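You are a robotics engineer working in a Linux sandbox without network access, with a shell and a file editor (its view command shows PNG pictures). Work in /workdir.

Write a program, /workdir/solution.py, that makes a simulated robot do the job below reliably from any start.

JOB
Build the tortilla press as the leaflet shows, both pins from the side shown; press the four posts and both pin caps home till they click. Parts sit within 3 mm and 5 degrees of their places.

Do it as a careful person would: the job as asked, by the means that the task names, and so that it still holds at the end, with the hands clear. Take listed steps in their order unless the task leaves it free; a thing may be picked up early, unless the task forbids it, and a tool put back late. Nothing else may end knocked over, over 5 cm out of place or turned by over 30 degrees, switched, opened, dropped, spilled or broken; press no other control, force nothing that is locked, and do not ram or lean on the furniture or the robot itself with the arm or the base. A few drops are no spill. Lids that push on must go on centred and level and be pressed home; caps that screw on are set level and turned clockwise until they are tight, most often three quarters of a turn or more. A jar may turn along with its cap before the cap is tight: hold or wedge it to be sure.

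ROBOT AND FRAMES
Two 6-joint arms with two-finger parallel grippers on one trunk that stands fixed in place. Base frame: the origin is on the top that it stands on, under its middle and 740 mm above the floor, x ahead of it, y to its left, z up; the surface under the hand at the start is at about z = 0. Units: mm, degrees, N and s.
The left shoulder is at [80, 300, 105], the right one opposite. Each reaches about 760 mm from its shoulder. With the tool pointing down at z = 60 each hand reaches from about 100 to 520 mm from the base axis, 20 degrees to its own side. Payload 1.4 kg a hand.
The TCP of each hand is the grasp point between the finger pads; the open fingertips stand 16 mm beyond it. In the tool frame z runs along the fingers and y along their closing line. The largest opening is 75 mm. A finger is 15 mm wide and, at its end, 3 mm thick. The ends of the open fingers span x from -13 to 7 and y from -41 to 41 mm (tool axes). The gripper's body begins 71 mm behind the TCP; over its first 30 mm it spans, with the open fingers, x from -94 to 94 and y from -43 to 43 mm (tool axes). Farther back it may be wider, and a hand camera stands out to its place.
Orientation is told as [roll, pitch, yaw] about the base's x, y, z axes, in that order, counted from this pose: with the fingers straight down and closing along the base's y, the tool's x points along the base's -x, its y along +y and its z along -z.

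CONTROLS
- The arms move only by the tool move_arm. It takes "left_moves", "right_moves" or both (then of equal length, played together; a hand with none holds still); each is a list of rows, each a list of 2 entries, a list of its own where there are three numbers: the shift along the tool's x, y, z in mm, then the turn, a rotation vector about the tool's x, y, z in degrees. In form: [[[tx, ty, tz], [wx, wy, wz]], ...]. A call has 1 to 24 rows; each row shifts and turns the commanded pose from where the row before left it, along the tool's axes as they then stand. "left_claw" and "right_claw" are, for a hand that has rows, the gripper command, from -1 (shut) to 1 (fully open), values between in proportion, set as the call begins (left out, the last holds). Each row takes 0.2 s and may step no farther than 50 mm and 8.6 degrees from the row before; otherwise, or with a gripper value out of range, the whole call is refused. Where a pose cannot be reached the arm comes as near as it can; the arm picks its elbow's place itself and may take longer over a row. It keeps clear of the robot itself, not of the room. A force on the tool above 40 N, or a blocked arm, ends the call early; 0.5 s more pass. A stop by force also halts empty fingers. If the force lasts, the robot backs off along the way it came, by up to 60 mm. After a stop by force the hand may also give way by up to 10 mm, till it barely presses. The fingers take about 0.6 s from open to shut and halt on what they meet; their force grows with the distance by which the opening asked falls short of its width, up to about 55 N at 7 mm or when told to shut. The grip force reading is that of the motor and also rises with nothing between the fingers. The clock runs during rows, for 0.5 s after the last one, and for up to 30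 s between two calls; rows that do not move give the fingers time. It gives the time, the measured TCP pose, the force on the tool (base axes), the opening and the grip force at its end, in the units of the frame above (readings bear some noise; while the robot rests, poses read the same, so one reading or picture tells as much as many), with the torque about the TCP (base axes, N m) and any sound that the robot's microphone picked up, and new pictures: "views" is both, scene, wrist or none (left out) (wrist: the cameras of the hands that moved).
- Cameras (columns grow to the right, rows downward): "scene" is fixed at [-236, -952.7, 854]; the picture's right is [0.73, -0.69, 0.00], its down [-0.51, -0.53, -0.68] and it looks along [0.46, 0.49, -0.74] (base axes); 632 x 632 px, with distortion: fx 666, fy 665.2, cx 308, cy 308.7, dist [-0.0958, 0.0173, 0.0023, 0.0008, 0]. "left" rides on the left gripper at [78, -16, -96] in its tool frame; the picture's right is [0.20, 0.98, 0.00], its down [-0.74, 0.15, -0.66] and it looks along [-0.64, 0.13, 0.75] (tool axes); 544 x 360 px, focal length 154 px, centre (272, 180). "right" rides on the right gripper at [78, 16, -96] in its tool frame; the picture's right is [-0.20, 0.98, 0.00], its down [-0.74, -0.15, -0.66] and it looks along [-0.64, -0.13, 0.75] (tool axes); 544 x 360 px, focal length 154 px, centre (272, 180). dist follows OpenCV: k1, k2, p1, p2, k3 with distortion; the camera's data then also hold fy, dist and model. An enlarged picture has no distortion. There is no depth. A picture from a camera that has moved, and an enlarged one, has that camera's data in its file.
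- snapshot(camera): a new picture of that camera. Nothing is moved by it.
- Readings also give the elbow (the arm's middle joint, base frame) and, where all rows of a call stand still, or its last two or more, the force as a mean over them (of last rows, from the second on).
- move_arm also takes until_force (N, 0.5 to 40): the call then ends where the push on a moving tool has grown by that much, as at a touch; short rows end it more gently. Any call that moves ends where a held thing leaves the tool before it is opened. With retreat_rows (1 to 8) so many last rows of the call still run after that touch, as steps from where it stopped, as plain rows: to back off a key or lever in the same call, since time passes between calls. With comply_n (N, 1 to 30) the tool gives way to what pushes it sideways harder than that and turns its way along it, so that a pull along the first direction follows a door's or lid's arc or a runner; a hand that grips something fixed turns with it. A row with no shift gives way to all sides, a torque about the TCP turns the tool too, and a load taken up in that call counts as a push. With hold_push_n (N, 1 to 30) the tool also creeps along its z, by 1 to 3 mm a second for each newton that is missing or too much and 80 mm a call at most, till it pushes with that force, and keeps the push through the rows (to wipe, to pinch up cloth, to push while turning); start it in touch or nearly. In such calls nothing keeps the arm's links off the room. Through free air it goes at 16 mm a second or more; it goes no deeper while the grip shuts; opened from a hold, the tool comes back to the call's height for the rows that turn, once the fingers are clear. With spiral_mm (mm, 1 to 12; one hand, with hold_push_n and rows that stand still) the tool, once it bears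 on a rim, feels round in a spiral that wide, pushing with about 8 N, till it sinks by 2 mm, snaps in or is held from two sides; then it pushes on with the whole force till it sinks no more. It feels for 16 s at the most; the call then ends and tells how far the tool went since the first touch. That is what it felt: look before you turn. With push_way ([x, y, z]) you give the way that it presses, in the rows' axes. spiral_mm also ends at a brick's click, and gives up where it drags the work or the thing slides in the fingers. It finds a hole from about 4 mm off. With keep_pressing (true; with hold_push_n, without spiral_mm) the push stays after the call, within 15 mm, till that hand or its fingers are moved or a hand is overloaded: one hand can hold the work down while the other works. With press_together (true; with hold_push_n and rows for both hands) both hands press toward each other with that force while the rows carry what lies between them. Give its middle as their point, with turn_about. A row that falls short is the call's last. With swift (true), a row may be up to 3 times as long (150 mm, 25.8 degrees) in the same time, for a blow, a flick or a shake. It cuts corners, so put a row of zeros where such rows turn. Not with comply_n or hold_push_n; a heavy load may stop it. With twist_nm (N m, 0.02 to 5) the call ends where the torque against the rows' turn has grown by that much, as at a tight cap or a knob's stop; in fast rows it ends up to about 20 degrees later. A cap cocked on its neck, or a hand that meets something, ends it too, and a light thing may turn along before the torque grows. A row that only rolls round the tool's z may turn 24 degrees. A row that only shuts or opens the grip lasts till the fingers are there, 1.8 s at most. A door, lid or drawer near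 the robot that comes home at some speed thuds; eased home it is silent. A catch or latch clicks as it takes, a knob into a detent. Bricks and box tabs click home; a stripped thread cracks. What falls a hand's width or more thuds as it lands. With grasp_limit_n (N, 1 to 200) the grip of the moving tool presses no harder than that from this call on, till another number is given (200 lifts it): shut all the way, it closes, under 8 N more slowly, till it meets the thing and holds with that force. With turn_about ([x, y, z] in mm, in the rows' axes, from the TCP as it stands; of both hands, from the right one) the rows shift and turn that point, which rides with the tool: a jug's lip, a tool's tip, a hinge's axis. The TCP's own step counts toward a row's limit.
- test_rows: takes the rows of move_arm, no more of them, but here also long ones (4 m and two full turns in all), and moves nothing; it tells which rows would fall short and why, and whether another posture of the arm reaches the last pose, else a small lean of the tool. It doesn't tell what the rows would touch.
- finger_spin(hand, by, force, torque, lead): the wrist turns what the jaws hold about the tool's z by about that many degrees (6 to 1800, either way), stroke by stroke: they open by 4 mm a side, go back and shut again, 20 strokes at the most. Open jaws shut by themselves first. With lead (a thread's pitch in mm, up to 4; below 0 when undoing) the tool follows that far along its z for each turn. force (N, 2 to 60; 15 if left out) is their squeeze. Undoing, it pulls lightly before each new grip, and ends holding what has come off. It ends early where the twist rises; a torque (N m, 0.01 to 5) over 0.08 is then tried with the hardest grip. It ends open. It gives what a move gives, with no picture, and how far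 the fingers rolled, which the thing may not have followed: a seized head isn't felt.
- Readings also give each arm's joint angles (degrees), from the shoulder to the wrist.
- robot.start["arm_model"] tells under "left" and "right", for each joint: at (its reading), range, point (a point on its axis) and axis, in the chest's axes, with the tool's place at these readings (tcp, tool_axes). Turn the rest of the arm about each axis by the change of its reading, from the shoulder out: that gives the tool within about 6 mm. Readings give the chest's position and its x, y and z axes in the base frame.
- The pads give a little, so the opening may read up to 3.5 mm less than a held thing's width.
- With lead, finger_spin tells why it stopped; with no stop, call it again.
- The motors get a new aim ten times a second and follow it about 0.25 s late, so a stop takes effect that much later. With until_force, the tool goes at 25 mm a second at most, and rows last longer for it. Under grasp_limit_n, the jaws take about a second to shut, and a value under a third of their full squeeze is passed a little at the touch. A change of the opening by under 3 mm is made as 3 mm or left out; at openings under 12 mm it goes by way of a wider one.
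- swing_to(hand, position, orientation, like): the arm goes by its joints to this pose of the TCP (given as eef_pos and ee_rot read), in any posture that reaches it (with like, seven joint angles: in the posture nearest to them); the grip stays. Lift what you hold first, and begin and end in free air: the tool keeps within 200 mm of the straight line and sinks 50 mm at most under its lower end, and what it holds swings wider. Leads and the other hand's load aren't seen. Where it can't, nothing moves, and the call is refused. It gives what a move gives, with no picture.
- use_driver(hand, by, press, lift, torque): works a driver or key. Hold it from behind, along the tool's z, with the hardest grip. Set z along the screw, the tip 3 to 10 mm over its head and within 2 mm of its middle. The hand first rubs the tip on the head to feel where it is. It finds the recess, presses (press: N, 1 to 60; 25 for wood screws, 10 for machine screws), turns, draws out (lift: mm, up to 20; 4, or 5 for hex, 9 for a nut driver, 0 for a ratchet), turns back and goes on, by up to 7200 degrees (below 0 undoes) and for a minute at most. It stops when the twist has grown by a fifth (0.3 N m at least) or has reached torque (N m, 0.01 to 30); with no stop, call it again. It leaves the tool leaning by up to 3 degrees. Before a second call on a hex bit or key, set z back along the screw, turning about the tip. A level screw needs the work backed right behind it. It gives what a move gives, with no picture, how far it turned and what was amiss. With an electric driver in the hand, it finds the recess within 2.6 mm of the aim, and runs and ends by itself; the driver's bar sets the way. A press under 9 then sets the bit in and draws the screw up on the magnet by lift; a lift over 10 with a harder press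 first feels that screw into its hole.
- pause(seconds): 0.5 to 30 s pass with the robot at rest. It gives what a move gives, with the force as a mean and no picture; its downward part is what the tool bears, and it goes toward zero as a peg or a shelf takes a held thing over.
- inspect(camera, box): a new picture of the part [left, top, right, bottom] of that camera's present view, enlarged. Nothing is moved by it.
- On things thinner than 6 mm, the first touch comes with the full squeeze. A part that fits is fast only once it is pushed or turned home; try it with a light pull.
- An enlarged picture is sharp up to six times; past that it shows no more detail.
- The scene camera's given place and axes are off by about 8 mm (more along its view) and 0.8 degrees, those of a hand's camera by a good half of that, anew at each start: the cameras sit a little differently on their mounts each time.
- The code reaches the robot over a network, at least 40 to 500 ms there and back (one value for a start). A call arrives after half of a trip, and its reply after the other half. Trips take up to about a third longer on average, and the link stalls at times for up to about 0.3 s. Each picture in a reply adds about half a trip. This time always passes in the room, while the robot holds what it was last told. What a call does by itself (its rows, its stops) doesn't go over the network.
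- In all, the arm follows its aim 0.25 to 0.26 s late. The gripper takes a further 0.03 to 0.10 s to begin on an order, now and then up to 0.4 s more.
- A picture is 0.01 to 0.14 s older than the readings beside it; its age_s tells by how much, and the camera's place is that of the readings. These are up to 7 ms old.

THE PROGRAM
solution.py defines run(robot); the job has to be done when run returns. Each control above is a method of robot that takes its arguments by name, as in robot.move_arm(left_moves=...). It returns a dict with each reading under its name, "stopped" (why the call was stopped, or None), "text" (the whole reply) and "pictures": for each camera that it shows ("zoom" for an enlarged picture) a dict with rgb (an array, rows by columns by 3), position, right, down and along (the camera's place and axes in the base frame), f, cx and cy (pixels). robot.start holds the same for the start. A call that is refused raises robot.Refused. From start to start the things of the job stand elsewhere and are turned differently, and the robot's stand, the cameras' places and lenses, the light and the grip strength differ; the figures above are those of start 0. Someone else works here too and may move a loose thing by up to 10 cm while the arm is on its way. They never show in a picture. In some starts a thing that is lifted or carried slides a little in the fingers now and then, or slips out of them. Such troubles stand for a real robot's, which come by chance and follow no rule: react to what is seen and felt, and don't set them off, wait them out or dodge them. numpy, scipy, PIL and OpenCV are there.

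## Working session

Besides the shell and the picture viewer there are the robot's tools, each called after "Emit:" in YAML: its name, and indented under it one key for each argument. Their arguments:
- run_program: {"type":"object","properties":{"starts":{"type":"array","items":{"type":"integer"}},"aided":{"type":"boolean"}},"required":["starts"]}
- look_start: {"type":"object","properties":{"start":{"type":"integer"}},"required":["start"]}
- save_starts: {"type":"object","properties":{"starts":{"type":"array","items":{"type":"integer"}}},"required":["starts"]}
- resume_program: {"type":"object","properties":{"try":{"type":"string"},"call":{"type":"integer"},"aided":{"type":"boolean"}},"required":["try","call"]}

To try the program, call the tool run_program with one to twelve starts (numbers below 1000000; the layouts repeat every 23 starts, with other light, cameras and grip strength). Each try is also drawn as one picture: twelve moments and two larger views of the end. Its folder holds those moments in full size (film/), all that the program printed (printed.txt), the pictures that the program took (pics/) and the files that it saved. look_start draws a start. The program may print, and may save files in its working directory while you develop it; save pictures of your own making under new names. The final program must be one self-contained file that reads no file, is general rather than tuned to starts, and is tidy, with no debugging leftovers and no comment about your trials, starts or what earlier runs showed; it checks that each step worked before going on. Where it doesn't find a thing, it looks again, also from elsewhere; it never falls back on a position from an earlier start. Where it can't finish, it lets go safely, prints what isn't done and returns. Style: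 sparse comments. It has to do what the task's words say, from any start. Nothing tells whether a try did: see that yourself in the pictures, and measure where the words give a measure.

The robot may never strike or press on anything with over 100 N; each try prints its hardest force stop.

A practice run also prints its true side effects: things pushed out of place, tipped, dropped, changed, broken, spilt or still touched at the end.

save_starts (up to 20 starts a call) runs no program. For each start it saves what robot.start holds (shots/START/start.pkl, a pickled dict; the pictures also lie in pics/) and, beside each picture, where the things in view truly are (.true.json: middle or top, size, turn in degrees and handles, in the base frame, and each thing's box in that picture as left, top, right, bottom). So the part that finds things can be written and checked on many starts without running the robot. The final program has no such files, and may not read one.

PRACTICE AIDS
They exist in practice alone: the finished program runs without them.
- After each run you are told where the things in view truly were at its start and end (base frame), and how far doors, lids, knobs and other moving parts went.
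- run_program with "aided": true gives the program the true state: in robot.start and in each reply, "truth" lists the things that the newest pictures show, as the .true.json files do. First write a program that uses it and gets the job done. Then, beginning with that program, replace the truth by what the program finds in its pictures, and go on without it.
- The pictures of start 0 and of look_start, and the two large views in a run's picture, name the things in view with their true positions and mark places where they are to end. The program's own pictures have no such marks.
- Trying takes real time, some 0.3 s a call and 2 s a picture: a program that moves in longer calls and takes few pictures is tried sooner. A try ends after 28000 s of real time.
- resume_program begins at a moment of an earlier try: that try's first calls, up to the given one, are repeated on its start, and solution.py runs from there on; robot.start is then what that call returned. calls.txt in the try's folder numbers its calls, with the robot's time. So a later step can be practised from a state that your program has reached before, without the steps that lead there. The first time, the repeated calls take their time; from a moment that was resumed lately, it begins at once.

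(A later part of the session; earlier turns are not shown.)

Emit:
run_program:
  starts: [46,47,52,67,68,60,58,55]

```text
start 46: the program ran to its end; ended at 719 s after 461 calls; force stops 1, the hardest at 40 N; side effects: none; picture: runs/027_start46/film.png
truly, at the start (base frame, mm): press base middle [289.0, -369.0, 14.0], turned -88.0 degrees; press lid middle [225.0, -131.0, 21.0], turned 58.0 degrees; press lever middle [389.0, -70.0, 25.0], turned -2.0 degrees; hinge pin middle [181.0, -699.0, 22.0], turned 0.0 degrees; hinge pin middle [236.0, -699.0, 22.0], turned 0.0 degrees; short post middle [398.0, -738.0, 8.0], turned 159.0 degrees; short post middle [102.0, -501.0, 8.0], turned -73.0 degrees; tall post middle [69.0, -693.0, 8.0], turned -45.0 degrees; tall post middle [402.0, -669.0, 8.0], turned -1.0 degrees; pin cap middle [288.0, -660.0, 17.0], turned -180.0 degrees; pin cap middle [288.0, -720.0, 17.0], turned -180.0 degrees; gift crate middle [297.0, 215.0, 20.0], turned -90.0 degrees; tortilla press leaflet middle [559.0, -427.0, 133.0], turned -89.0 degrees; cactus jelly jar middle [270.0, 45.0, 41.0], turned -90.0 degrees; post rack middle [205.0, -545.0, 10.0], turned -90.0 degrees; cactus jelly jar middle [160.0, 45.0, 41.0], turned -90.0 degrees
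truly, at the end (base frame, mm): press base middle [290.0, -367.0, 14.0], turned -88.0 degrees; press lid middle [303.0, -368.0, 48.0], turned -87.0 degrees; press lever middle [301.0, -366.0, 94.0], turned -88.0 degrees; hinge pin middle [187.0, -373.0, 81.0], turned 2.0 degrees; hinge pin middle [390.0, -365.0, 56.0], turned 2.0 degrees; short post middle [391.0, -387.0, 42.0], turned 92.0 degrees; short post middle [389.0, -340.0, 42.0], turned 92.0 degrees; tall post middle [187.0, -395.0, 54.0], turned 93.0 degrees; tall post middle [185.0, -348.0, 54.0], turned 93.0 degrees; pin cap middle [388.0, -322.0, 56.0], turned -178.0 degrees; pin cap middle [185.0, -330.0, 81.0], turned 2.0 degrees; post rack middle [205.0, -545.0, 10.0], turned -90.0 degrees; gift crate middle [297.0, 215.0, 20.0], turned -90.0 degrees; pin board middle [236.0, -695.0, 11.0], turned -90.0 degrees
The press is built.

start 47: the program ran to its end; ended at 1073 s after 561 calls; force stops 0; side effects: none; picture: runs/027_start47/film.png
truly, at the start (base frame, mm): press base middle [345.0, -28.0, 14.0], turned -92.0 degrees; press lid middle [233.0, 165.0, 21.0], turned 87.0 degrees; press lever middle [350.0, 296.0, 25.0], turned 88.0 degrees; hinge pin middle [200.0, -365.0, 22.0], turned 11.0 degrees; hinge pin middle [253.0, -354.0, 22.0], turned 11.0 degrees; short post middle [157.0, -69.0, 8.0], turned -125.0 degrees; short post middle [440.0, -227.0, 8.0], turned 37.0 degrees; tall post middle [84.0, -74.0, 8.0], turned -108.0 degrees; tall post middle [410.0, -376.0, 8.0], turned 179.0 degrees; pin cap middle [297.0, -305.0, 17.0], turned -169.0 degrees; pin cap middle [309.0, -364.0, 17.0], turned -169.0 degrees; cactus jelly jar middle [320.0, 395.0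, 41.0], turned -90.0 degrees; pin board middle [252.0, -350.0, 11.0], turned -79.0 degrees; post rack middle [255.0, -195.0, 10.0], turned -90.0 degrees; cactus jelly jar middle [210.0, 395.0, 41.0], turned -90.0 degrees; tortilla press leaflet middle [601.0, -72.0, 133.0], turned -88.0 degrees
truly, at the end (base frame, mm): press base middle [345.0, -28.0, 14.0], turned -92.0 degrees; press lid middle [357.0, -30.0, 48.0], turned -92.0 degrees; press lever middle [355.0, -29.0, 94.0], turned -92.0 degrees; hinge pin middle [241.0, -27.0, 81.0], turned 178.0 degrees; hinge pin middle [445.0, -33.0, 56.0], turned 178.0 degrees; short post middle [445.0, -8.0, 42.0], turned 89.0 degrees; short post middle [444.0, -55.0, 42.0], turned -92.0 degrees; tall post middle [242.0, -1.0, 54.0], turned -92.0 degrees; tall post middle [240.0, -49.0, 54.0], turned -91.0 degrees; pin cap middle [447.0, 10.0, 56.0], turned 178.0 degrees; pin cap middle [242.0, 16.0, 81.0], turned 178.0 degrees; cactus jelly jar middle [210.0, 395.0, 41.0], turned -90.0 degrees; cactus jelly jar middle [320.0, 395.0, 41.0], turned -90.0 degrees; gift crate middle [347.0, 565.0, 20.0], turned -90.0 degrees; pin board middle [253.0, -350.0, 11.0], turned -78.0 degrees; post rack middle [255.0, -195.0, 10.0], turned -90.0 degrees
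Trouble: the tall post is not seen where it was expected.
The press is built.

start 52: the program ran to its end; ended at 844 s after 457 calls; force stops 0; side effects: none; picture: runs/027_start52/film.png
truly, at the start (base frame, mm): press base middle [358.0, -328.0, 14.0], turned -92.0 degrees; press lid middle [189.0, -80.0, 21.0], turned -98.0 degrees; press lever middle [417.0, -81.0, 25.0], turned -7.0 degrees; hinge pin middle [221.0, -656.0, 22.0], turned 2.0 degrees; hinge pin middle [276.0, -654.0, 22.0], turned 2.0 degrees; short post middle [390.0, -463.0, 8.0], turned -38.0 degrees; short post middle [57.0, -504.0, 8.0], turned -103.0 degrees; tall post middle [452.0, -659.0, 8.0], turned -51.0 degrees; tall post middle [382.0, -532.0, 8.0], turned -151.0 degrees; pin cap middle [328.0, -613.0, 17.0], turned -178.0 degrees; pin cap middle [330.0, -673.0, 17.0], turned -178.0 degrees; gift crate middle [347.0, 265.0, 20.0], turned -90.0 degrees; pin board middle [276.0, -650.0, 11.0], turned -88.0 degrees; cactus jelly jar middle [320.0, 95.0, 41.0], turned -90.0 degrees; post rack middle [255.0, -495.0, 10.0], turned -90.0 degrees; cactus jelly jar middle [210.0, 95.0, 41.0], turned -90.0 degrees
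truly, at the end (base frame, mm): press base middle [358.0, -327.0, 14.0], turned -92.0 degrees; press lid middle [371.0, -328.0, 48.0], turned -92.0 degrees; press lever middle [369.0, -328.0, 94.0], turned -93.0 degrees; hinge pin middle [255.0, -326.0, 81.0], turned -2.0 degrees; hinge pin middle [458.0, -333.0, 56.0], turned -3.0 degrees; short post middle [459.0, -308.0, 42.0], turned 88.0 degrees; short post middle [457.0, -355.0, 42.0], turned 88.0 degrees; tall post middle [254.0, -347.0, 54.0], turned 88.0 degrees; tall post middle [255.0, -300.0, 54.0], turned 88.0 degrees; pin cap middle [460.0, -290.0, 56.0], turned 178.0 degrees; pin cap middle [257.0, -283.0, 81.0], turned 178.0 degrees; post rack middle [255.0, -495.0, 10.0], turned -90.0 degrees; pin board middle [275.0, -650.0, 11.0], turned -88.0 degrees; gift crate middle [347.0, 265.0, 20.0], turned -90.0 degrees; cactus jelly jar middle [210.0, 95.0, 41.0], turned -90.0 degrees; tortilla press leaflet middle [605.0, -379.0, 133.0], turned -90.0 degrees
The press is built.

start 67: the program ran to its end; ended at 538 s after 360 calls; force stops 0; side effects: none; picture: runs/027_start67/film.png
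truly, at the start (base frame, mm): press base middle [300.0, 93.0, 14.0], turned 88.0 degrees; press lid middle [249.0, 313.0, 21.0], turned -105.0 degrees; press lever middle [557.0, 275.0, 25.0], turned -93.0 degrees; hinge pin middle [233.0, -260.0, 22.0], turned -3.0 degrees; hinge pin middle [288.0, -262.0, 22.0], turned -3.0 degrees; short post middle [415.0, -71.0, 8.0], turned 125.0 degrees; short post middle [127.0, -74.0, 8.0], turned 162.0 degrees; tall post middle [438.0, -284.0, 8.0], turned 159.0 degrees; tall post middle [32.0, -140.0, 8.0], turned 163.0 degrees; pin cap middle [342.0, -225.0, 17.0], turned 178.0 degrees; pin cap middle [340.0, -285.0, 17.0], turned 178.0 degrees; pin board middle [288.0, -258.0, 11.0], turned -92.0 degrees; cactus jelly jar middle [320.0, 495.0, 41.0], turned -90.0 degrees; post rack middle [255.0, -95.0, 10.0], turned -90.0 degrees; cactus jelly jar middle [210.0, 495.0, 41.0], turned -90.0 degrees; tortilla press leaflet middle [602.0, -84.0, 133.0], turned -89.0 degrees
truly, at the end (base frame, mm): press base middle [300.0, 93.0, 14.0], turned 88.0 degrees; press lid middle [249.0, 313.0, 21.0], turned -105.0 degrees; press lever middle [557.0, 275.0, 25.0], turned -93.0 degrees; hinge pin middle [233.0, -260.0, 22.0], turned -3.0 degrees; hinge pin middle [288.0, -262.0, 22.0], turned -3.0 degrees; short post middle [200.0, 73.0, 42.0], turned 88.0 degrees; tall post middle [438.0, -284.0, 8.0], turned 159.0 degrees; tall post middle [32.0, -140.0, 8.0], turned 163.0 degrees; pin cap middle [342.0, -225.0, 17.0], turned 178.0 degrees; pin cap middle [340.0, -285.0, 17.0], turned 178.0 degrees; pin board middle [288.0, -258.0, 11.0], turned -92.0 degrees; cactus jelly jar middle [210.0, 495.0, 41.0], turned -90.0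 degrees; post rack middle [255.0, -95.0, 10.0], turned -90.0 degrees
Trouble: the right hand does not get to its aim.
Trouble: the right hand does not get to its aim.
Trouble: the right hand does not get to its aim.
Trouble: the right hand does not get to its aim.
Trouble: the right hand does not get to its aim.
Trouble: the right hand does not get to its aim.
Trouble: the right hand does not get to its aim.
Trouble: the right hand does not get to its aim.
Trouble: the left hand does not get to its aim.
Trouble: the right hand does not get to its aim.
Trouble: the right hand does not get to its aim.
Trouble: the right hand does not get to its aim.
Not done: the left tall post, the right tall post, the lid, the lid's pin, the lid's cap, the check of the lid, the lever, the lever's pin, the lever's cap, the check of the lever.

start 68: the program ran to its end; ended at 741 s after 462 calls; force stops 0; side effects: none; picture: runs/027_start68/film.png
truly, at the start (base frame, mm): press base middle [334.0, 31.0, 14.0], turned -91.0 degrees; press lid middle [272.0, 244.0, 21.0], turned 98.0 degrees; press lever middle [425.0, 298.0, 25.0], turned -3.0 degrees; hinge pin middle [293.0, -299.0, 22.0], turned 0.0 degrees; hinge pin middle [348.0, -298.0, 22.0], turned 0.0 degrees; short post middle [392.0, -165.0, 8.0], turned 141.0 degrees; short post middle [117.0, -147.0, 8.0], turned 81.0 degrees; tall post middle [231.0, -351.0, 12.0], turned -128.0 degrees; tall post middle [147.0, 11.0, 8.0], turned -60.0 degrees; pin cap middle [400.0, -259.0, 17.0], turned -180.0 degrees; pin cap middle [401.0, -319.0, 17.0], turned -180.0 degrees; pin board middle [348.0, -294.0, 11.0], turned -90.0 degrees; cactus jelly jar middle [320.0, 445.0, 41.0], turned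 -90.0 degrees; post rack middle [255.0, -145.0, 10.0], turned -90.0 degrees; cactus jelly jar middle [210.0, 445.0, 41.0], turned -90.0 degrees; tortilla press leaflet middle [602.0, 53.0, 133.0], turned -87.0 degrees
truly, at the end (base frame, mm): press base middle [333.0, 33.0, 14.0], turned -91.0 degrees; press lid middle [346.0, 32.0, 48.0], turned -91.0 degrees; press lever middle [344.0, 32.0, 94.0], turned -91.0 degrees; hinge pin middle [229.0, 32.0, 81.0], turned -1.0 degrees; hinge pin middle [433.0, 29.0, 56.0], turned -1.0 degrees; short post middle [433.0, 55.0, 42.0], turned -91.0 degrees; short post middle [433.0, 8.0, 42.0], turned -91.0 degrees; tall post middle [229.0, 10.0, 54.0], turned -91.0 degrees; tall post middle [229.0, 58.0, 54.0], turned 89.0 degrees; pin cap middle [434.0, 72.0, 56.0], turned 179.0 degrees; pin cap middle [230.0, 75.0, 81.0], turned 179.0 degrees; cactus jelly jar middle [210.0, 445.0, 41.0], turned -90.0 degrees; gift crate middle [347.0, 615.0, 20.0], turned -90.0 degrees; cactus jelly jar middle [320.0, 445.0, 41.0], turned -90.0 degrees; pin board middle [348.0, -295.0, 11.0], turned -90.0 degrees; post rack middle [255.0, -145.0, 10.0], turned -90.0 degrees
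The press is built.

start 60: the program ran to its end; ended at 795 s after 475 calls; force stops 0; side effects: none; picture: runs/027_start60/film.png
truly, at the start (base frame, mm): press base middle [297.0, -17.0, 14.0], turned -89.0 degrees; press lid middle [242.0, 235.0, 21.0], turned -91.0 degrees; press lever middle [502.0, 240.0, 25.0], turned 25.0 degrees; hinge pin middle [199.0, -368.0, 22.0], turned 2.0 degrees; hinge pin middle [254.0, -365.0, 22.0], turned 2.0 degrees; short post middle [148.0, -226.0, 8.0], turned 109.0 degrees; short post middle [227.0, -257.0, 8.0], turned -60.0 degrees; tall post middle [425.0, -280.0, 8.0], turned 59.0 degrees; tall post middle [79.0, -86.0, 8.0], turned -148.0 degrees; pin cap middle [305.0, -324.0, 17.0], turned -178.0 degrees; pin cap middle [308.0, -384.0, 17.0], turned -178.0 degrees; cactus jelly jar middle [320.0, 395.0, 41.0], turned -90.0 degrees; pin board middle [254.0, -361.0, 11.0], turned -88.0 degrees; post rack middle [258.0, -190.0, 10.0], turned -90.0 degrees; cactus jelly jar middle [210.0, 395.0, 41.0], turned -90.0 degrees; tortilla press leaflet middle [596.0, -124.0, 133.0], turned -90.0 degrees
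truly, at the end (base frame, mm): press base middle [298.0, -17.0, 14.0], turned -89.0 degrees; press lid middle [311.0, -16.0, 48.0], turned -88.0 degrees; press lever middle [309.0, -16.0, 94.0], turned -89.0 degrees; hinge pin middle [194.0, -40.0, 81.0], turned -168.0 degrees; short post middle [398.0, 9.0, 42.0], turned -89.0 degrees; tall post middle [195.0, -43.0, 54.0], turned -89.0 degrees; tall post middle [194.0, 4.0, 54.0], turned -89.0 degrees; pin cap middle [397.0, 26.0, 56.0], turned -178.0 degrees; pin cap middle [255.0, 75.0, 9.0], turned 165.0 degrees; post rack middle [258.0, -189.0, 10.0], turned -90.0 degrees; cactus jelly jar middle [210.0, 395.0, 41.0], turned -90.0 degrees; cactus jelly jar middle [320.0, 395.0, 41.0], turned -90.0 degrees; tortilla press leaflet middle [596.0, -124.0, 133.0], turned -90.0 degrees
Trouble: the right hand does not get to its aim.
Trouble: the left hand finds no free way.
Trouble: the left hand finds no free way.
Trouble: the left hand finds no free way.
Trouble: the left hand finds no free way.
Trouble: the left hand finds no free way.
Trouble: the left hand finds no free way.
Trouble: the left hand finds no free way.
Trouble: the left hand finds no free way.
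Trouble: the left hand finds no free way.
Trouble: the left hand finds no free way.
Trouble: the left hand finds no free way.
Trouble: the left hand finds no free way.
Trouble: the left hand finds no free way.
Trouble: the left hand finds no free way.
Trouble: the left hand finds no free way.
Trouble: the left hand finds no free way.
Trouble: the left hand finds no free way.
Trouble: the left hand finds no free way.
Trouble: the left hand finds no free way.
Trouble: the left hand finds no free way.
Trouble: the left hand finds no free way.
Trouble: the left hand finds no free way.
Trouble: the left hand finds no free way.
Not done: the lever's cap, the check of the lever.

start 58: the program ran to its end; ended at 882 s after 486 calls; force stops 0; side effects: none; picture: runs/027_start58/film.png
truly, at the start (base frame, mm): press base middle [340.0, -330.0, 14.0], turned -90.0 degrees; press lid middle [219.0, -107.0, 21.0], turned -110.0 degrees; press lever middle [485.0, 0.0, 25.0], turned -23.0 degrees; hinge pin middle [323.0, -671.0, 22.0], turned 3.0 degrees; hinge pin middle [378.0, -668.0, 22.0], turned 3.0 degrees; short post middle [398.0, -541.0, 8.0], turned 22.0 degrees; short post middle [372.0, -467.0, 8.0], turned -83.0 degrees; tall post middle [119.0, -603.0, 8.0], turned 111.0 degrees; tall post middle [130.0, -427.0, 8.0], turned 103.0 degrees; pin cap middle [428.0, -627.0, 17.0], turned -177.0 degrees; pin cap middle [431.0, -687.0, 17.0], turned -177.0 degrees; gift crate middle [347.0, 265.0, 20.0], turned -90.0 degrees; cactus jelly jar middle [320.0, 95.0, 41.0], turned -90.0 degrees; post rack middle [255.0, -495.0, 10.0], turned -90.0 degrees; pin board middle [377.0, -664.0, 11.0], turned -87.0 degrees
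truly, at the end (base frame, mm): press base middle [340.0, -329.0, 14.0], turned -90.0 degrees; press lid middle [353.0, -329.0, 48.0], turned -90.0 degrees; press lever middle [351.0, -329.0, 94.0], turned -90.0 degrees; hinge pin middle [237.0, -332.0, 81.0], turned 1.0 degrees; hinge pin middle [440.0, -330.0, 56.0], turned 1.0 degrees; short post middle [441.0, -352.0, 42.0], turned -89.0 degrees; short post middle [440.0, -305.0, 42.0], turned -89.0 degrees; tall post middle [237.0, -354.0, 54.0], turned 91.0 degrees; tall post middle [236.0, -306.0, 54.0], turned 90.0 degrees; pin cap middle [439.0, -287.0, 56.0], turned -179.0 degrees; pin cap middle [236.0, -289.0, 81.0], turned -179.0 degrees; post rack middle [255.0, -495.0, 10.0], turned -90.0 degrees; gift crate middle [347.0, 265.0, 20.0], turned -90.0 degrees; pin board middle [374.0, -665.0, 11.0], turned -88.0 degrees; cactus jelly jar middle [210.0, 95.0, 41.0], turned -90.0 degrees; cactus jelly jar middle [320.0, 95.0, 41.0], turned -90.0 degrees
The press is built.

start 55: the program ran to its end; ended at 863 s after 534 calls; force stops 0; side effects: none; picture: runs/027_start55/film.png
truly, at the start (base frame, mm): press base middle [343.0, -10.0, 14.0], turned -89.0 degrees; press lid middle [265.0, 243.0, 21.0], turned 6.0 degrees; press lever middle [436.0, 264.0, 25.0], turned 5.0 degrees; hinge pin middle [156.0, -362.0, 22.0], turned -4.0 degrees; hinge pin middle [211.0, -365.0, 22.0], turned -4.0 degrees; short post middle [446.0, -213.0, 8.0], turned -118.0 degrees; short post middle [122.0, -121.0, 8.0], turned 44.0 degrees; tall post middle [154.0, 17.0, 8.0], turned 124.0 degrees; tall post middle [410.0, -145.0, 42.0], turned 145.0 degrees; pin cap middle [266.0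, -330.0, 17.0], turned 176.0 degrees; pin cap middle [262.0, -390.0, 17.0], turned 176.0 degrees; cactus jelly jar middle [320.0, 395.0, 41.0], turned -90.0 degrees; post rack middle [255.0, -195.0, 10.0], turned -90.0 degrees; cactus jelly jar middle [210.0, 395.0, 41.0], turned -90.0 degrees; pin board middle [211.0, -361.0, 11.0], turned -94.0 degrees; gift crate middle [347.0, 565.0, 20.0], turned -90.0 degrees
truly, at the end (base frame, mm): press base middle [342.0, -9.0, 14.0], turned -90.0 degrees; press lid middle [355.0, -8.0, 48.0], turned -90.0 degrees; press lever middle [353.0, -9.0, 95.0], turned -90.0 degrees; hinge pin middle [239.0, -12.0, 81.0], turned 1.0 degrees; hinge pin middle [442.0, -10.0, 56.0], turned -179.0 degrees; short post middle [442.0, 15.0, 42.0], turned 90.0 degrees; short post middle [442.0, -32.0, 42.0], turned -90.0 degrees; tall post middle [238.0, -33.0, 54.0], turned -90.0 degrees; tall post middle [238.0, 14.0, 54.0], turned -89.0 degrees; pin cap middle [442.0, 33.0, 56.0], turned -179.0 degrees; pin cap middle [238.0, 31.0, 81.0], turned 1.0 degrees; pin board middle [213.0, -361.0, 11.0], turned -93.0 degrees; cactus jelly jar middle [210.0, 395.0, 41.0], turned -90.0 degrees; post rack middle [255.0, -195.0, 10.0], turned -90.0 degrees; gift crate middle [347.0, 565.0, 20.0], turned -90.0 degrees; cactus jelly jar middle [320.0, 395.0, 41.0], turned -90.0 degrees
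Trouble: the right hand does not get to its aim.
Trouble: the right hand does not get to its aim.
Trouble: the right hand does not get to its aim.
The press is built.
```

```bash
cd /workdir; sort -k2 -n /tmp/mem.txt | tail -2; tail -n1 runs/027*/log.txt | grep END; cat dev/lg.sh; grep -n "TROUBLE\|plan\|checkpoint" runs/027_start67/log.txt | cut -c1-220
```

```text
02:08:08 1884 0.98
02:07:38 1987 0.84
[461] END 1051s cpu 119s MB 421
[561] END 1593s cpu 172s MB 277
[457] END 1278s cpu 109s MB 403
[534] END 1169s cpu 135s MB 448
[486] END 1394s cpu 118s MB 409
[475] END 1147s cpu 131s MB 400
[360] END 875s cpu 82s MB 491
[462] END 1187s cpu 119s MB 520
#!/bin/sh
# lg.sh RUN [from] [to]: the log without plain moves
awk -v a=${2:-0} -v b=${3:-99999} '{n=substr($1,2)+0} n>=a&&n<=b' $(ls -d /workdir/runs/$1* | tail -1)/log.txt | grep -v -E "^\[[0-9]+\]    mv .*gap [0-9.]+ +(\{'(left|right)_claw': [-0-9.]+\})? *$" | sed 's/array//g; s/  */ /g' | cut -c1-${4:-190}
37:[30] checkpoint fit_post
38:[30] plan short post 19.3 1.1s | r w24/37 tilt -37>52 to [363.  39.  63.] | l w16/29 tilt 0>-0 to [230.  75.  70.]
56:[47] plan short post 7.7 0.0s | l w16/29 tilt 0>-0 to [230.  75.  70.]
81:[68] checkpoint fit_post
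82:[68] plan short post 17.8 0.3s | r w24/37 tilt -30>60 to [361.  37.  81.] | l w16/29 tilt 0>-0 to [227. 123.  70.]
101:[86] plan short post 7.5 0.0s | l w16/29 tilt 0>-0 to [227. 123.  70.]
128:[108] checkpoint fit_post
129:[108] plan tall post 18.8 0.1s | r w32/45 tilt -30>60 to [310. 147. 105.] | l w32/45 tilt -7>-7 to [433.  80.  94.]
138:[116] TROUBLE the right hand does not get to its aim ['attempt:2252', 'g:2452', 'fit_post:1935', 'fetch:1920', 'pick:1830', 'settle:768']
143:[131] checkpoint fit_post
144:[131] plan tall post 19.8 0.1s | r w32/45 tilt 23>-68 to [353. 144. 103.] | l w16/29 tilt -8>-8 to [431.  77.  94.]
150:[136] TROUBLE the right hand does not get to its aim ['attempt:2252', 'g:2452', 'fit_post:1935', 'fetch:1920', 'pick:1828', 'settle:768']
154:[150] checkpoint fit_post
155:[150] plan tall post 21.6 0.2s | r w32/45 tilt -30>60 to [310. 147. 105.] | l w32/45 tilt -7>-7 to [433.  80.  94.]
165:[159] TROUBLE the right hand does not get to its aim ['attempt:2252', 'g:2452', 'fit_post:1935', 'fetch:1920', 'pick:1830', 'settle:768']
170:[174] checkpoint fit_post
171:[174] plan tall post 21.2 0.8s | r w32/45 tilt -45>45 to [310.  38.  76.] | l w32/45 tilt -7>-7 to [433.  80.  94.]
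179:[181] TROUBLE the right hand does not get to its aim ['attempt:2252', 'g:2452', 'fit_post:1935', 'fetch:1920', 'pick:1830', 'settle:768']
184:[196] checkpoint fit_post
185:[196] plan tall post 22.2 0.2s | r w32/45 tilt 23>-68 to [353. 144. 103.] | l w16/29 tilt -8>-8 to [431.  77.  94.]
194:[204] TROUBLE the right hand does not get to its aim ['attempt:2252', 'g:2452', 'fit_post:1935', 'fetch:1920', 'pick:1830', 'settle:768']
198:[218] checkpoint fit_post
199:[218] plan tall post 23.2 0.7s | r w32/45 tilt -30>60 to [361.  37.  74.] | l w32/45 tilt -7>-7 to [433.  80.  94.]
209:[227] TROUBLE the right hand does not get to its aim ['attempt:2252', 'g:2452', 'fit_post:1935', 'fetch:1920', 'pick:1830', 'settle:768']
214:[242] checkpoint fit_post
215:[242] plan tall post 23.7 0.5s | r w32/45 tilt 23>-68 to [358.  89.  72.] | l w32/45 tilt -7>-7 to [433.  80.  94.]
221:[247] TROUBLE the right hand does not get to its aim ['attempt:2252', 'g:2452', 'fit_post:1935', 'fetch:1920', 'pick:1829', 'settle:768']
225:[261] checkpoint fit_post
226:[261] plan tall post 24.1 0.1s | r w32/45 tilt -30>60 to [311.  37. 105.] | l w32/45 tilt -7>-7 to [433.  80.  94.]
234:[268] TROUBLE the right hand does not get to its aim ['attempt:2252', 'g:2452', 'fit_post:1935', 'fetch:1920', 'pick:1830', 'settle:768']
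239:[283] checkpoint fit_post
240:[283] plan tall post 23.3 0.3s | l w32/45 tilt -23>67 to [357. 111. 104.] | l w16/29 tilt -8>-8 to [431.  77.  94.]
249:[291] TROUBLE the left hand does not get to its aim ['attempt:2252', 'g:2452', 'fit_post:1935', 'fetch:1920', 'pick:1829', 'settle:768']
254:[306] checkpoint fit_post
255:[306] plan tall post 23.1 0.2s | r w32/45 tilt -30>60 to [361.  37.  74.] | l w32/45 tilt -7>-7 to [433.  80.  94.]
266:[316] TROUBLE the right hand does not get to its aim ['attempt:2252', 'g:2452', 'fit_post:1935', 'fetch:1920', 'pick:1830', 'settle:768']
271:[331] checkpoint fit_post
272:[331] plan tall post 24.4 0.5s | r w32/45 tilt -45>45 to [310.  38.  76.] | l w32/45 tilt -7>-7 to [433.  80.  94.]
280:[338] TROUBLE the right hand does not get to its aim ['attempt:2252', 'g:2452', 'fit_post:1935', 'fetch:1920', 'pick:1830', 'settle:768']
285:[353] checkpoint fit_post
286:[353] plan tall post 24.7 0.5s | r w32/45 tilt 23>-68 to [358.  89.  72.] | l w32/45 tilt -7>-7 to [433.  80.  94.]
```

View /workdir/runs/027_start67/film.png

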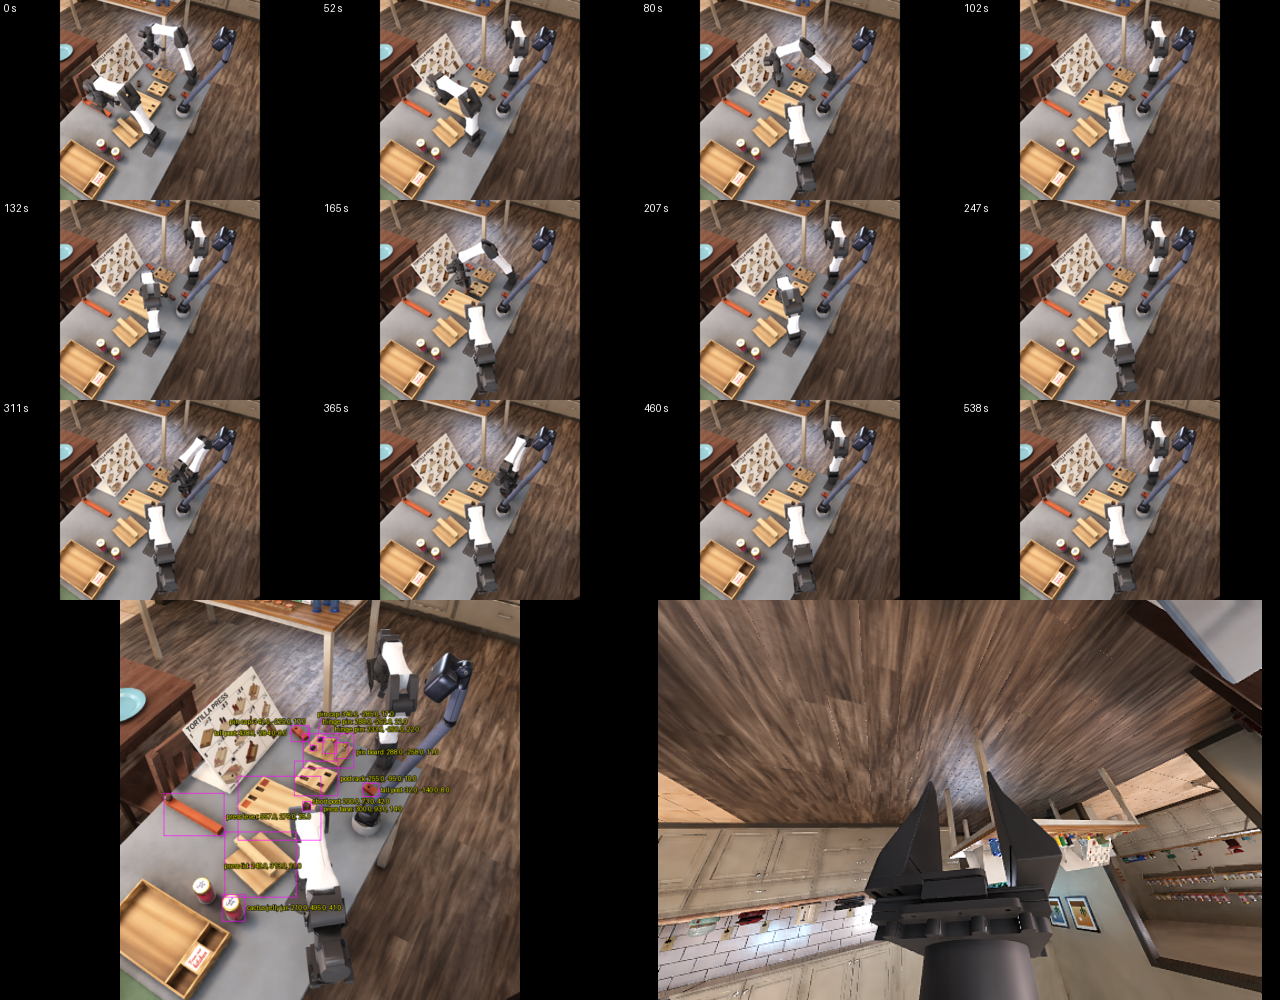

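```bash
cd /workdir; awk '{n=substr($1,2)+0} n>=108&&n<=116 || n>=131&&n<=136|| n>=174&&n<=181 || n>=283&&n<=291' runs/027_start67/log.txt | cut -c1-420; echo; grep -n "TROUBLE\|plan\|checkpoint" runs/027_start55/log.txt | cut -c1-200
```

```text
[108]    mv l 5 t 216.6 [197.7, 108.3, 110.3] F [0.5, -0.1, -0.7] gap 29.4   
[108] checkpoint fit_post
[108] plan tall post 18.8 0.1s | r w32/45 tilt -30>60 to [310. 147. 105.] | l w32/45 tilt -7>-7 to [433.  80.  94.]
[109]    mv l 22 t 222.3 [-143.6, 542.2, 196.2] F [-1.5, 1.4, 1.9] gap 29.4   
[110]    mv r 24 t 228.2 [145.0, -158.1, 77.2] F [-1.4, 1.1, 0.4] gap 45.4 {'right_claw': 0.2}  
[111]    mv r 6 t 230.2 [68.1, -144.2, 56.6] F [1.7, 1.2, 0.9] gap 45.4 {'right_claw': 0.2}  
[112] obs r ['0.89 0.92 0.92 tall post'] tall post: [-6.2  2.8  0.5  0.9  2.6  0.8]
[113]    mv r 3 t 232.0 [67.0, -147.7, 37.5] F [-0.5, 0.9, 2.5] gap 45.4   
[114]    mv r 4 t 233.2 [67.5, -148.1, 36.1] F [-1.0, -0.1, 0.9] gap 45.4   ["right hand out of reach, approached as far as the arm can: row 2 (row 2: the arm would meet the robot's body; short by 7.0 mm and 0.0 degrees)"]
[115]    mv r 4 t 234.1 [67.5, -148.1, 36.1] F [-0.7, 1.3, -0.1] gap 45.4   ["right hand out of reach, approached as far as the arm can: row 1 (row 1: the arm would meet the robot's body; short by 3.0 mm and 0.0 degrees)"]
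[116]    mv r 4 t 235.0 [67.5, -148.1, 36.0] F [-1.2, 0.4, 0.6] gap 45.4   ["right hand out of reach, approached as far as the arm can: row 1 (row 1: the arm would meet the robot's body; short by 4.0 mm and 0.0 degrees)"]
[116] TROUBLE the right hand does not get to its aim ['attempt:2252', 'g:2452', 'fit_post:1935', 'fetch:1920', 'pick:1830', 'settle:768']
[131] examined (2012, 1814) 2s []
[131] checkpoint fit_post
[131] plan tall post 19.8 0.1s | r w32/45 tilt 23>-68 to [353. 144. 103.] | l w16/29 tilt -8>-8 to [431.  77.  94.]
[132]    mv r 13 t 254.2 [64.6, -150.7, 59.1] F [-0.1, -0.3, 1.1] gap 45.4 {'right_claw': 0.2}  
[133] obs r ['0.94 0.96 0.96 tall post'] tall post: [-5.2  2.1  1.2 -0.1  0.4 -0.9]
[134]    mv r 3 t 256.0 [63.9, -152.6, 49.0] F [-0.9, -0.4, -0.3] gap 45.4   ["right hand out of reach, approached as far as the arm can: row 3 (row 3: the arm would meet the robot's body; short by 4.0 mm and 0.0 degrees)"]
[135]    mv r 2 t 257.0 [64.7, -151.8, 47.5] F [0.3, -0.6, 1.4] gap 45.4   ["right hand out of reach, approached as far as the arm can: row 1 (row 1: the arm would meet the robot's body; short by 3.0 mm and 0.0 degrees)"]
[136]    mv r 2 t 257.9 [64.6, -151.9, 47.5] F [0.1, -0.5, 1.2] gap 45.4   ["right hand out of reach, approached as far as the arm can: row 1 (row 1: the arm would meet the robot's body; short by 3.0 mm and 0.0 degrees)"]
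[136] TROUBLE the right hand does not get to its aim ['attempt:2252', 'g:2452', 'fit_post:1935', 'fetch:1920', 'pick:1828', 'settle:768']
[174] examined (2012, 1814) 2s []
[174] checkpoint fit_post
[174] plan tall post 21.2 0.8s | r w32/45 tilt -45>45 to [310.  38.  76.] | l w32/45 tilt -7>-7 to [433.  80.  94.]
[175]    mv r 24 t 306.8 [147.2, -158.6, 73.7] F [-2.8, 0.3, -1.7] gap 45.4 {'right_claw': 0.2}  
[176]    mv r 7 t 308.9 [45.9, -142.7, 55.8] F [0.4, -0.7, 1.1] gap 45.4 {'right_claw': 0.2}  
[177] obs r ['0.94 0.94 0.94 tall post'] tall post: [ 0.4  2.1 -1.3  0.4 -0.1  0.3]
[178]    mv r 3 t 311.0 [39.3, -142.2, 38.9] F [1.2, -1.0, 0.9] gap 45.4   
[179]    mv r 5 t 312.1 [39.4, -142.2, 38.9] F [1.2, 0.1, 1.2] gap 45.4   ["right hand out of reach, approached as far as the arm can: row 2 (row 2: the arm would meet the robot's body; short by 6.0 mm and 0.0 degrees)"]
[180]    mv r 5 t 313.1 [39.3, -142.2, 38.8] F [0.1, -0.5, 1.0] gap 45.4   ["right hand out of reach, approached as far as the arm can: row 1 (row 1: the arm would meet the robot's body; short by 3.0 mm and 0.0 degrees)"]
[181]    mv r 5 t 314.2 [39.3, -142.3, 38.8] F [0.8, -0.2, 0.5] gap 45.4   ["right hand out of reach, approached as far as the arm can: row 2 (row 2: the arm would meet the robot's body; short by 6.0 mm and 0.0 degrees)"]
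[181] TROUBLE the right hand does not get to its aim ['attempt:2252', 'g:2452', 'fit_post:1935', 'fetch:1920', 'pick:1830', 'settle:768']
[283] examined (2012, 1814) 2s []
[283] checkpoint fit_post
[283] plan tall post 23.3 0.3s | l w32/45 tilt -23>67 to [357. 111. 104.] | l w16/29 tilt -8>-8 to [431.  77.  94.]
[284]    mv l 24 t 436.8 [441.5, 372.1, 141.3] F [1.1, -0.4, 1.1] gap 45.4 {'left_claw': 0.2}  
[285]    mv l 20 t 441.5 [60.9, -149.9, 68.2] F [-0.8, -2.7, 1.9] gap 45.4 {'left_claw': 0.2}  
[286] obs l ['0.89 0.90 0.90 tall post'] tall post: [-9.9  5.4 -3.6  0.4 -0.4 -1.6]
[287]    mv l 3 t 443.4 [54.6, -154.5, 52.5] F [-0.1, 6.0, -1.1] gap 45.4   
[288] obs l ['0.95 0.96 0.96 tall post'] tall post: [-0.9  0.2 -2.1  0.  -0.2 -0. ]
[289]    mv l 1 t 444.8 [54.5, -154.6, 52.6] F [0.0, 4.6, -0.2] gap 45.4   ["left hand out of reach, approached as far as the arm can: row 1 (row 1: the arm would meet the robot's body; short by 5.0 mm and 0.0 degrees)"]
[290]    mv l 2 t 445.7 [54.5, -154.6, 52.6] F [-0.1, 5.6, -0.8] gap 45.4   ["left hand out of reach, approached as far as the arm can: row 1 (row 1: the arm would meet the robot's body; short by 4.0 mm and 1.0 degrees)"]
[291]    mv l 2 t 446.6 [54.5, -154.7, 52.6] F [-0.7, 4.4, -0.3] gap 45.4   ["left hand out of reach, approached as far as the arm can: row 1 (row 1: the arm would meet the robot's body; short by 4.0 mm and 1.0 degrees)"]
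[291] TROUBLE the left hand does not get to its aim ['attempt:2252', 'g:2452', 'fit_post:1935', 'fetch:1920', 'pick:1829', 'settle:768']

69:[50] checkpoint fit_post
70:[50] plan short post 31.3 2.2s | r w24/37 tilt -22>-22 to [350. -18.  46.] | l w24/37 tilt 30>-60 to [326.  -4.  80.] | l w16/29 tilt -22>-22 to [447.  10.  69.]
84:[63] plan short post 23.6 0.2s | l w24/37 tilt 30>-60 to [330.  -4.  80.] | l w16/29 tilt -22>-22 to [447.  10.  69.]
100:[78] plan short post 14.3 0.0s | l w16/29 tilt -22>-22 to [447.  10.  69.]
126:[98] checkpoint fit_post
127:[98] plan short post 30.7 8.9s | r w24/37 tilt -7>-8 to [334. -54.  47.] | r w24/37 tilt 30>-60 to [330. -25.  80.] | r w16/29 tilt -23>-23 to [447. -37.  69.]
144:[114] plan short post 23.6 0.3s | r w24/37 tilt 30>-60 to [331. -81.  80.] | r w16/29 tilt -23>-23 to [447. -37.  69.]
159:[128] plan short post 14.3 0.0s | r w16/29 tilt -23>-23 to [447. -37.  69.]
186:[148] checkpoint fit_post
187:[148] plan tall post 9.3 0.0s | r w32/45 tilt -7>-8 to [247.   4.  94.]
215:[170] checkpoint fit_post
216:[170] plan tall post 20.0 0.3s | r w32/45 tilt -30>60 to [381. -80.  74.] | r w16/29 tilt -15>-15 to [245. -40.  94.]
231:[184] plan tall post 10.3 0.0s | r w16/29 tilt -15>-15 to [245. -40.  94.]
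257:[205] checkpoint lay
259:[205] plan lid 10.9 0.1s | l w30/46 tilt -15>-15 to [363. -16.  67.]
292:[237] checkpoint fit_pin
293:[237] plan pin 7.9 0.0s | r w18/29 tilt -0>-10 to [451. -74.  68.]
325:[268] checkpoint fit_cap
326:[268] plan pin 7.3 0.0s | r w0/0 tilt -14>-14 to [449. -69.  70.]
327:[268] plan cap 16.6 1.5s | r w18/29 tilt 0>-15 to [266. 122.  21.] | l w18/29 tilt -40>-40 to [450.  39.  67.]
344:[284] plan cap 9.0 0.0s | l w18/29 tilt -40>-40 to [450.  38.  66.]
396:[324] checkpoint review
402:[330] checkpoint lay
404:[330] checkpoint lay
406:[330] plan lever 8.0 0.0s | l w30/46 tilt -20>-20 to [362. -15.  91.]
443:[366] checkpoint fit_pin
444:[366] plan pin 9.6 0.2s | r w18/29 tilt 5>5 to [249. -73.  92.]
448:[369] plan pin 9.4 0.2s | r w18/29 tilt 0>5 to [248. -74.  92.]
454:[374] TROUBLE the right hand does not get to its aim ['attempt:2252', 'g:2452', 'fit_pin:2165', 'fetch:1920', 'pick:1829', 'settle:768']
460:[385] checkpoint fit_pin
461:[385] checkpoint review
464:[388] checkpoint lay
466:[388] plan pin 11.8 0.4s | r w18/29 tilt 5>5 to [248. -74.  92.]
472:[393] TROUBLE the right hand does not get to its aim ['attempt:2252', 'g:2452', 'fit_pin:2165', 'fetch:1920', 'pick:1828', 'settle:768']
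476:[404] checkpoint fit_pin
477:[404] checkpoint review
480:[407] checkpoint lay
482:[407] plan pin 14.1 0.4s | r w18/29 tilt 0>-5 to [247. -76.  92.]
488:[412] TROUBLE the right hand does not get to its aim ['attempt:2252', 'g:2452', 'fit_pin:2165', 'fetch:1920', 'pick:1829', 'settle:768']
492:[423] checkpoint fit_pin
493:[423] checkpoint review
496:[426] checkpoint lay
498:[426] plan pin 14.9 1.1s | r w18/29 tilt 10>6 to [237. 123.  21.] | r w18/29 tilt -16>-20 to [248. -79.  91.]
515:[442] plan pin 7.8 0.1s | r w18/29 tilt -20>-20 to [248. -79.  91.]
550:[476] checkpoint fit_cap
551:[476] plan pin 7.1 0.0s | r w0/0 tilt 10>10 to [247. -69.  94.]
552:[476] plan cap 16.6 1.4s | r w18/29 tilt 0>-15 to [265. 122.  21.] | l w18/29 tilt -40>-40 to [246.  36.  91.]
569:[492] plan cap 9.0 0.0s | l w18/29 tilt -40>-40 to [246.  35.  90.]
620:[527] checkpoint review
626:[533] checkpoint lay
```

```bash
cd /workdir; grep -h "out of reach\|would meet\|short" runs/027*/log.txt | grep "mv" | sed 's/.*gap//' | sed -E 's/[-0-9.]+/N/g' | cut -c1-200 | sort | uniq -c | sort -rn | head -20; cat dev/p4.py | head -40
```

```text
     46  N   ["right hand out of reach, approached as far as the arm can: row N (row N: the arm would meet the robot's body; short by N mm and N degrees)"]
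      9  N   ['right hand out of reach, approached as far as the arm can: row N (row N: the arm would meet the other arm; short by N mm and N degrees)']
      4  N   ["left hand out of reach, approached as far as the arm can: row N (row N: the arm would meet the robot's body; short by N mm and N degrees)"]
      2  N   ['left hand out of reach, approached as far as the arm can: row N (row N: the arm would meet the other arm; short by N mm and N degrees)']
def run(robot):
    cell = Cell(robot)
    arm = cell.arms[0]
    rng = np.random.default_rng(1)
    out = []
    t0 = time.time()
    for i in range(420):
        # end pose near own foot or near the mast
        for _ in range(1000):
            if i % 3 < 2:
                a, r = np.radians(rng.uniform(-130, 130)), rng.uniform(60, 190)
                p = arm.chain.foot * (1, 1, 0) + (r * np.cos(a), r * np.sin(a), rng.uniform(12, 90))
            else:
                a, r = np.radians(rng.uniform(-90, 100)), rng.uniform(60, 200)
                p = np.array((r * np.cos(a), r * np.sin(a), rng.uniform(12, 90)))
            R = rot(Z * rng.uniform(-180, 180)) @ DOWN @ rot(Y * rng.uniform(-45, 45))
            T = pose(R, p)
            q = arm.chain.joints(T)
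            if arm.chain.slack(q) > 2: break
        mid = np.array([q[0], 15, 90, 70, 0, q[5]])
        Q = np.vstack([np.linspace(arm.q, mid, 5)[1:], np.linspace(mid, q, 21)[1:]])
        arm.aim = arm.read
        try:
            r = robot.test_rows(left_moves=arm.rows_to([arm.chain.tool(x) for x in Q]))
        except robot.Refused as e:
            print('refused', e); continue
        if i < 3: print({k: v for k, v in r.items() if k not in ('pictures', 'truth')})
        out.append((Q, r['text']))
    print(time.time() - t0)
    pickle.dump(out, open('tests.pkl', 'wb'))
```

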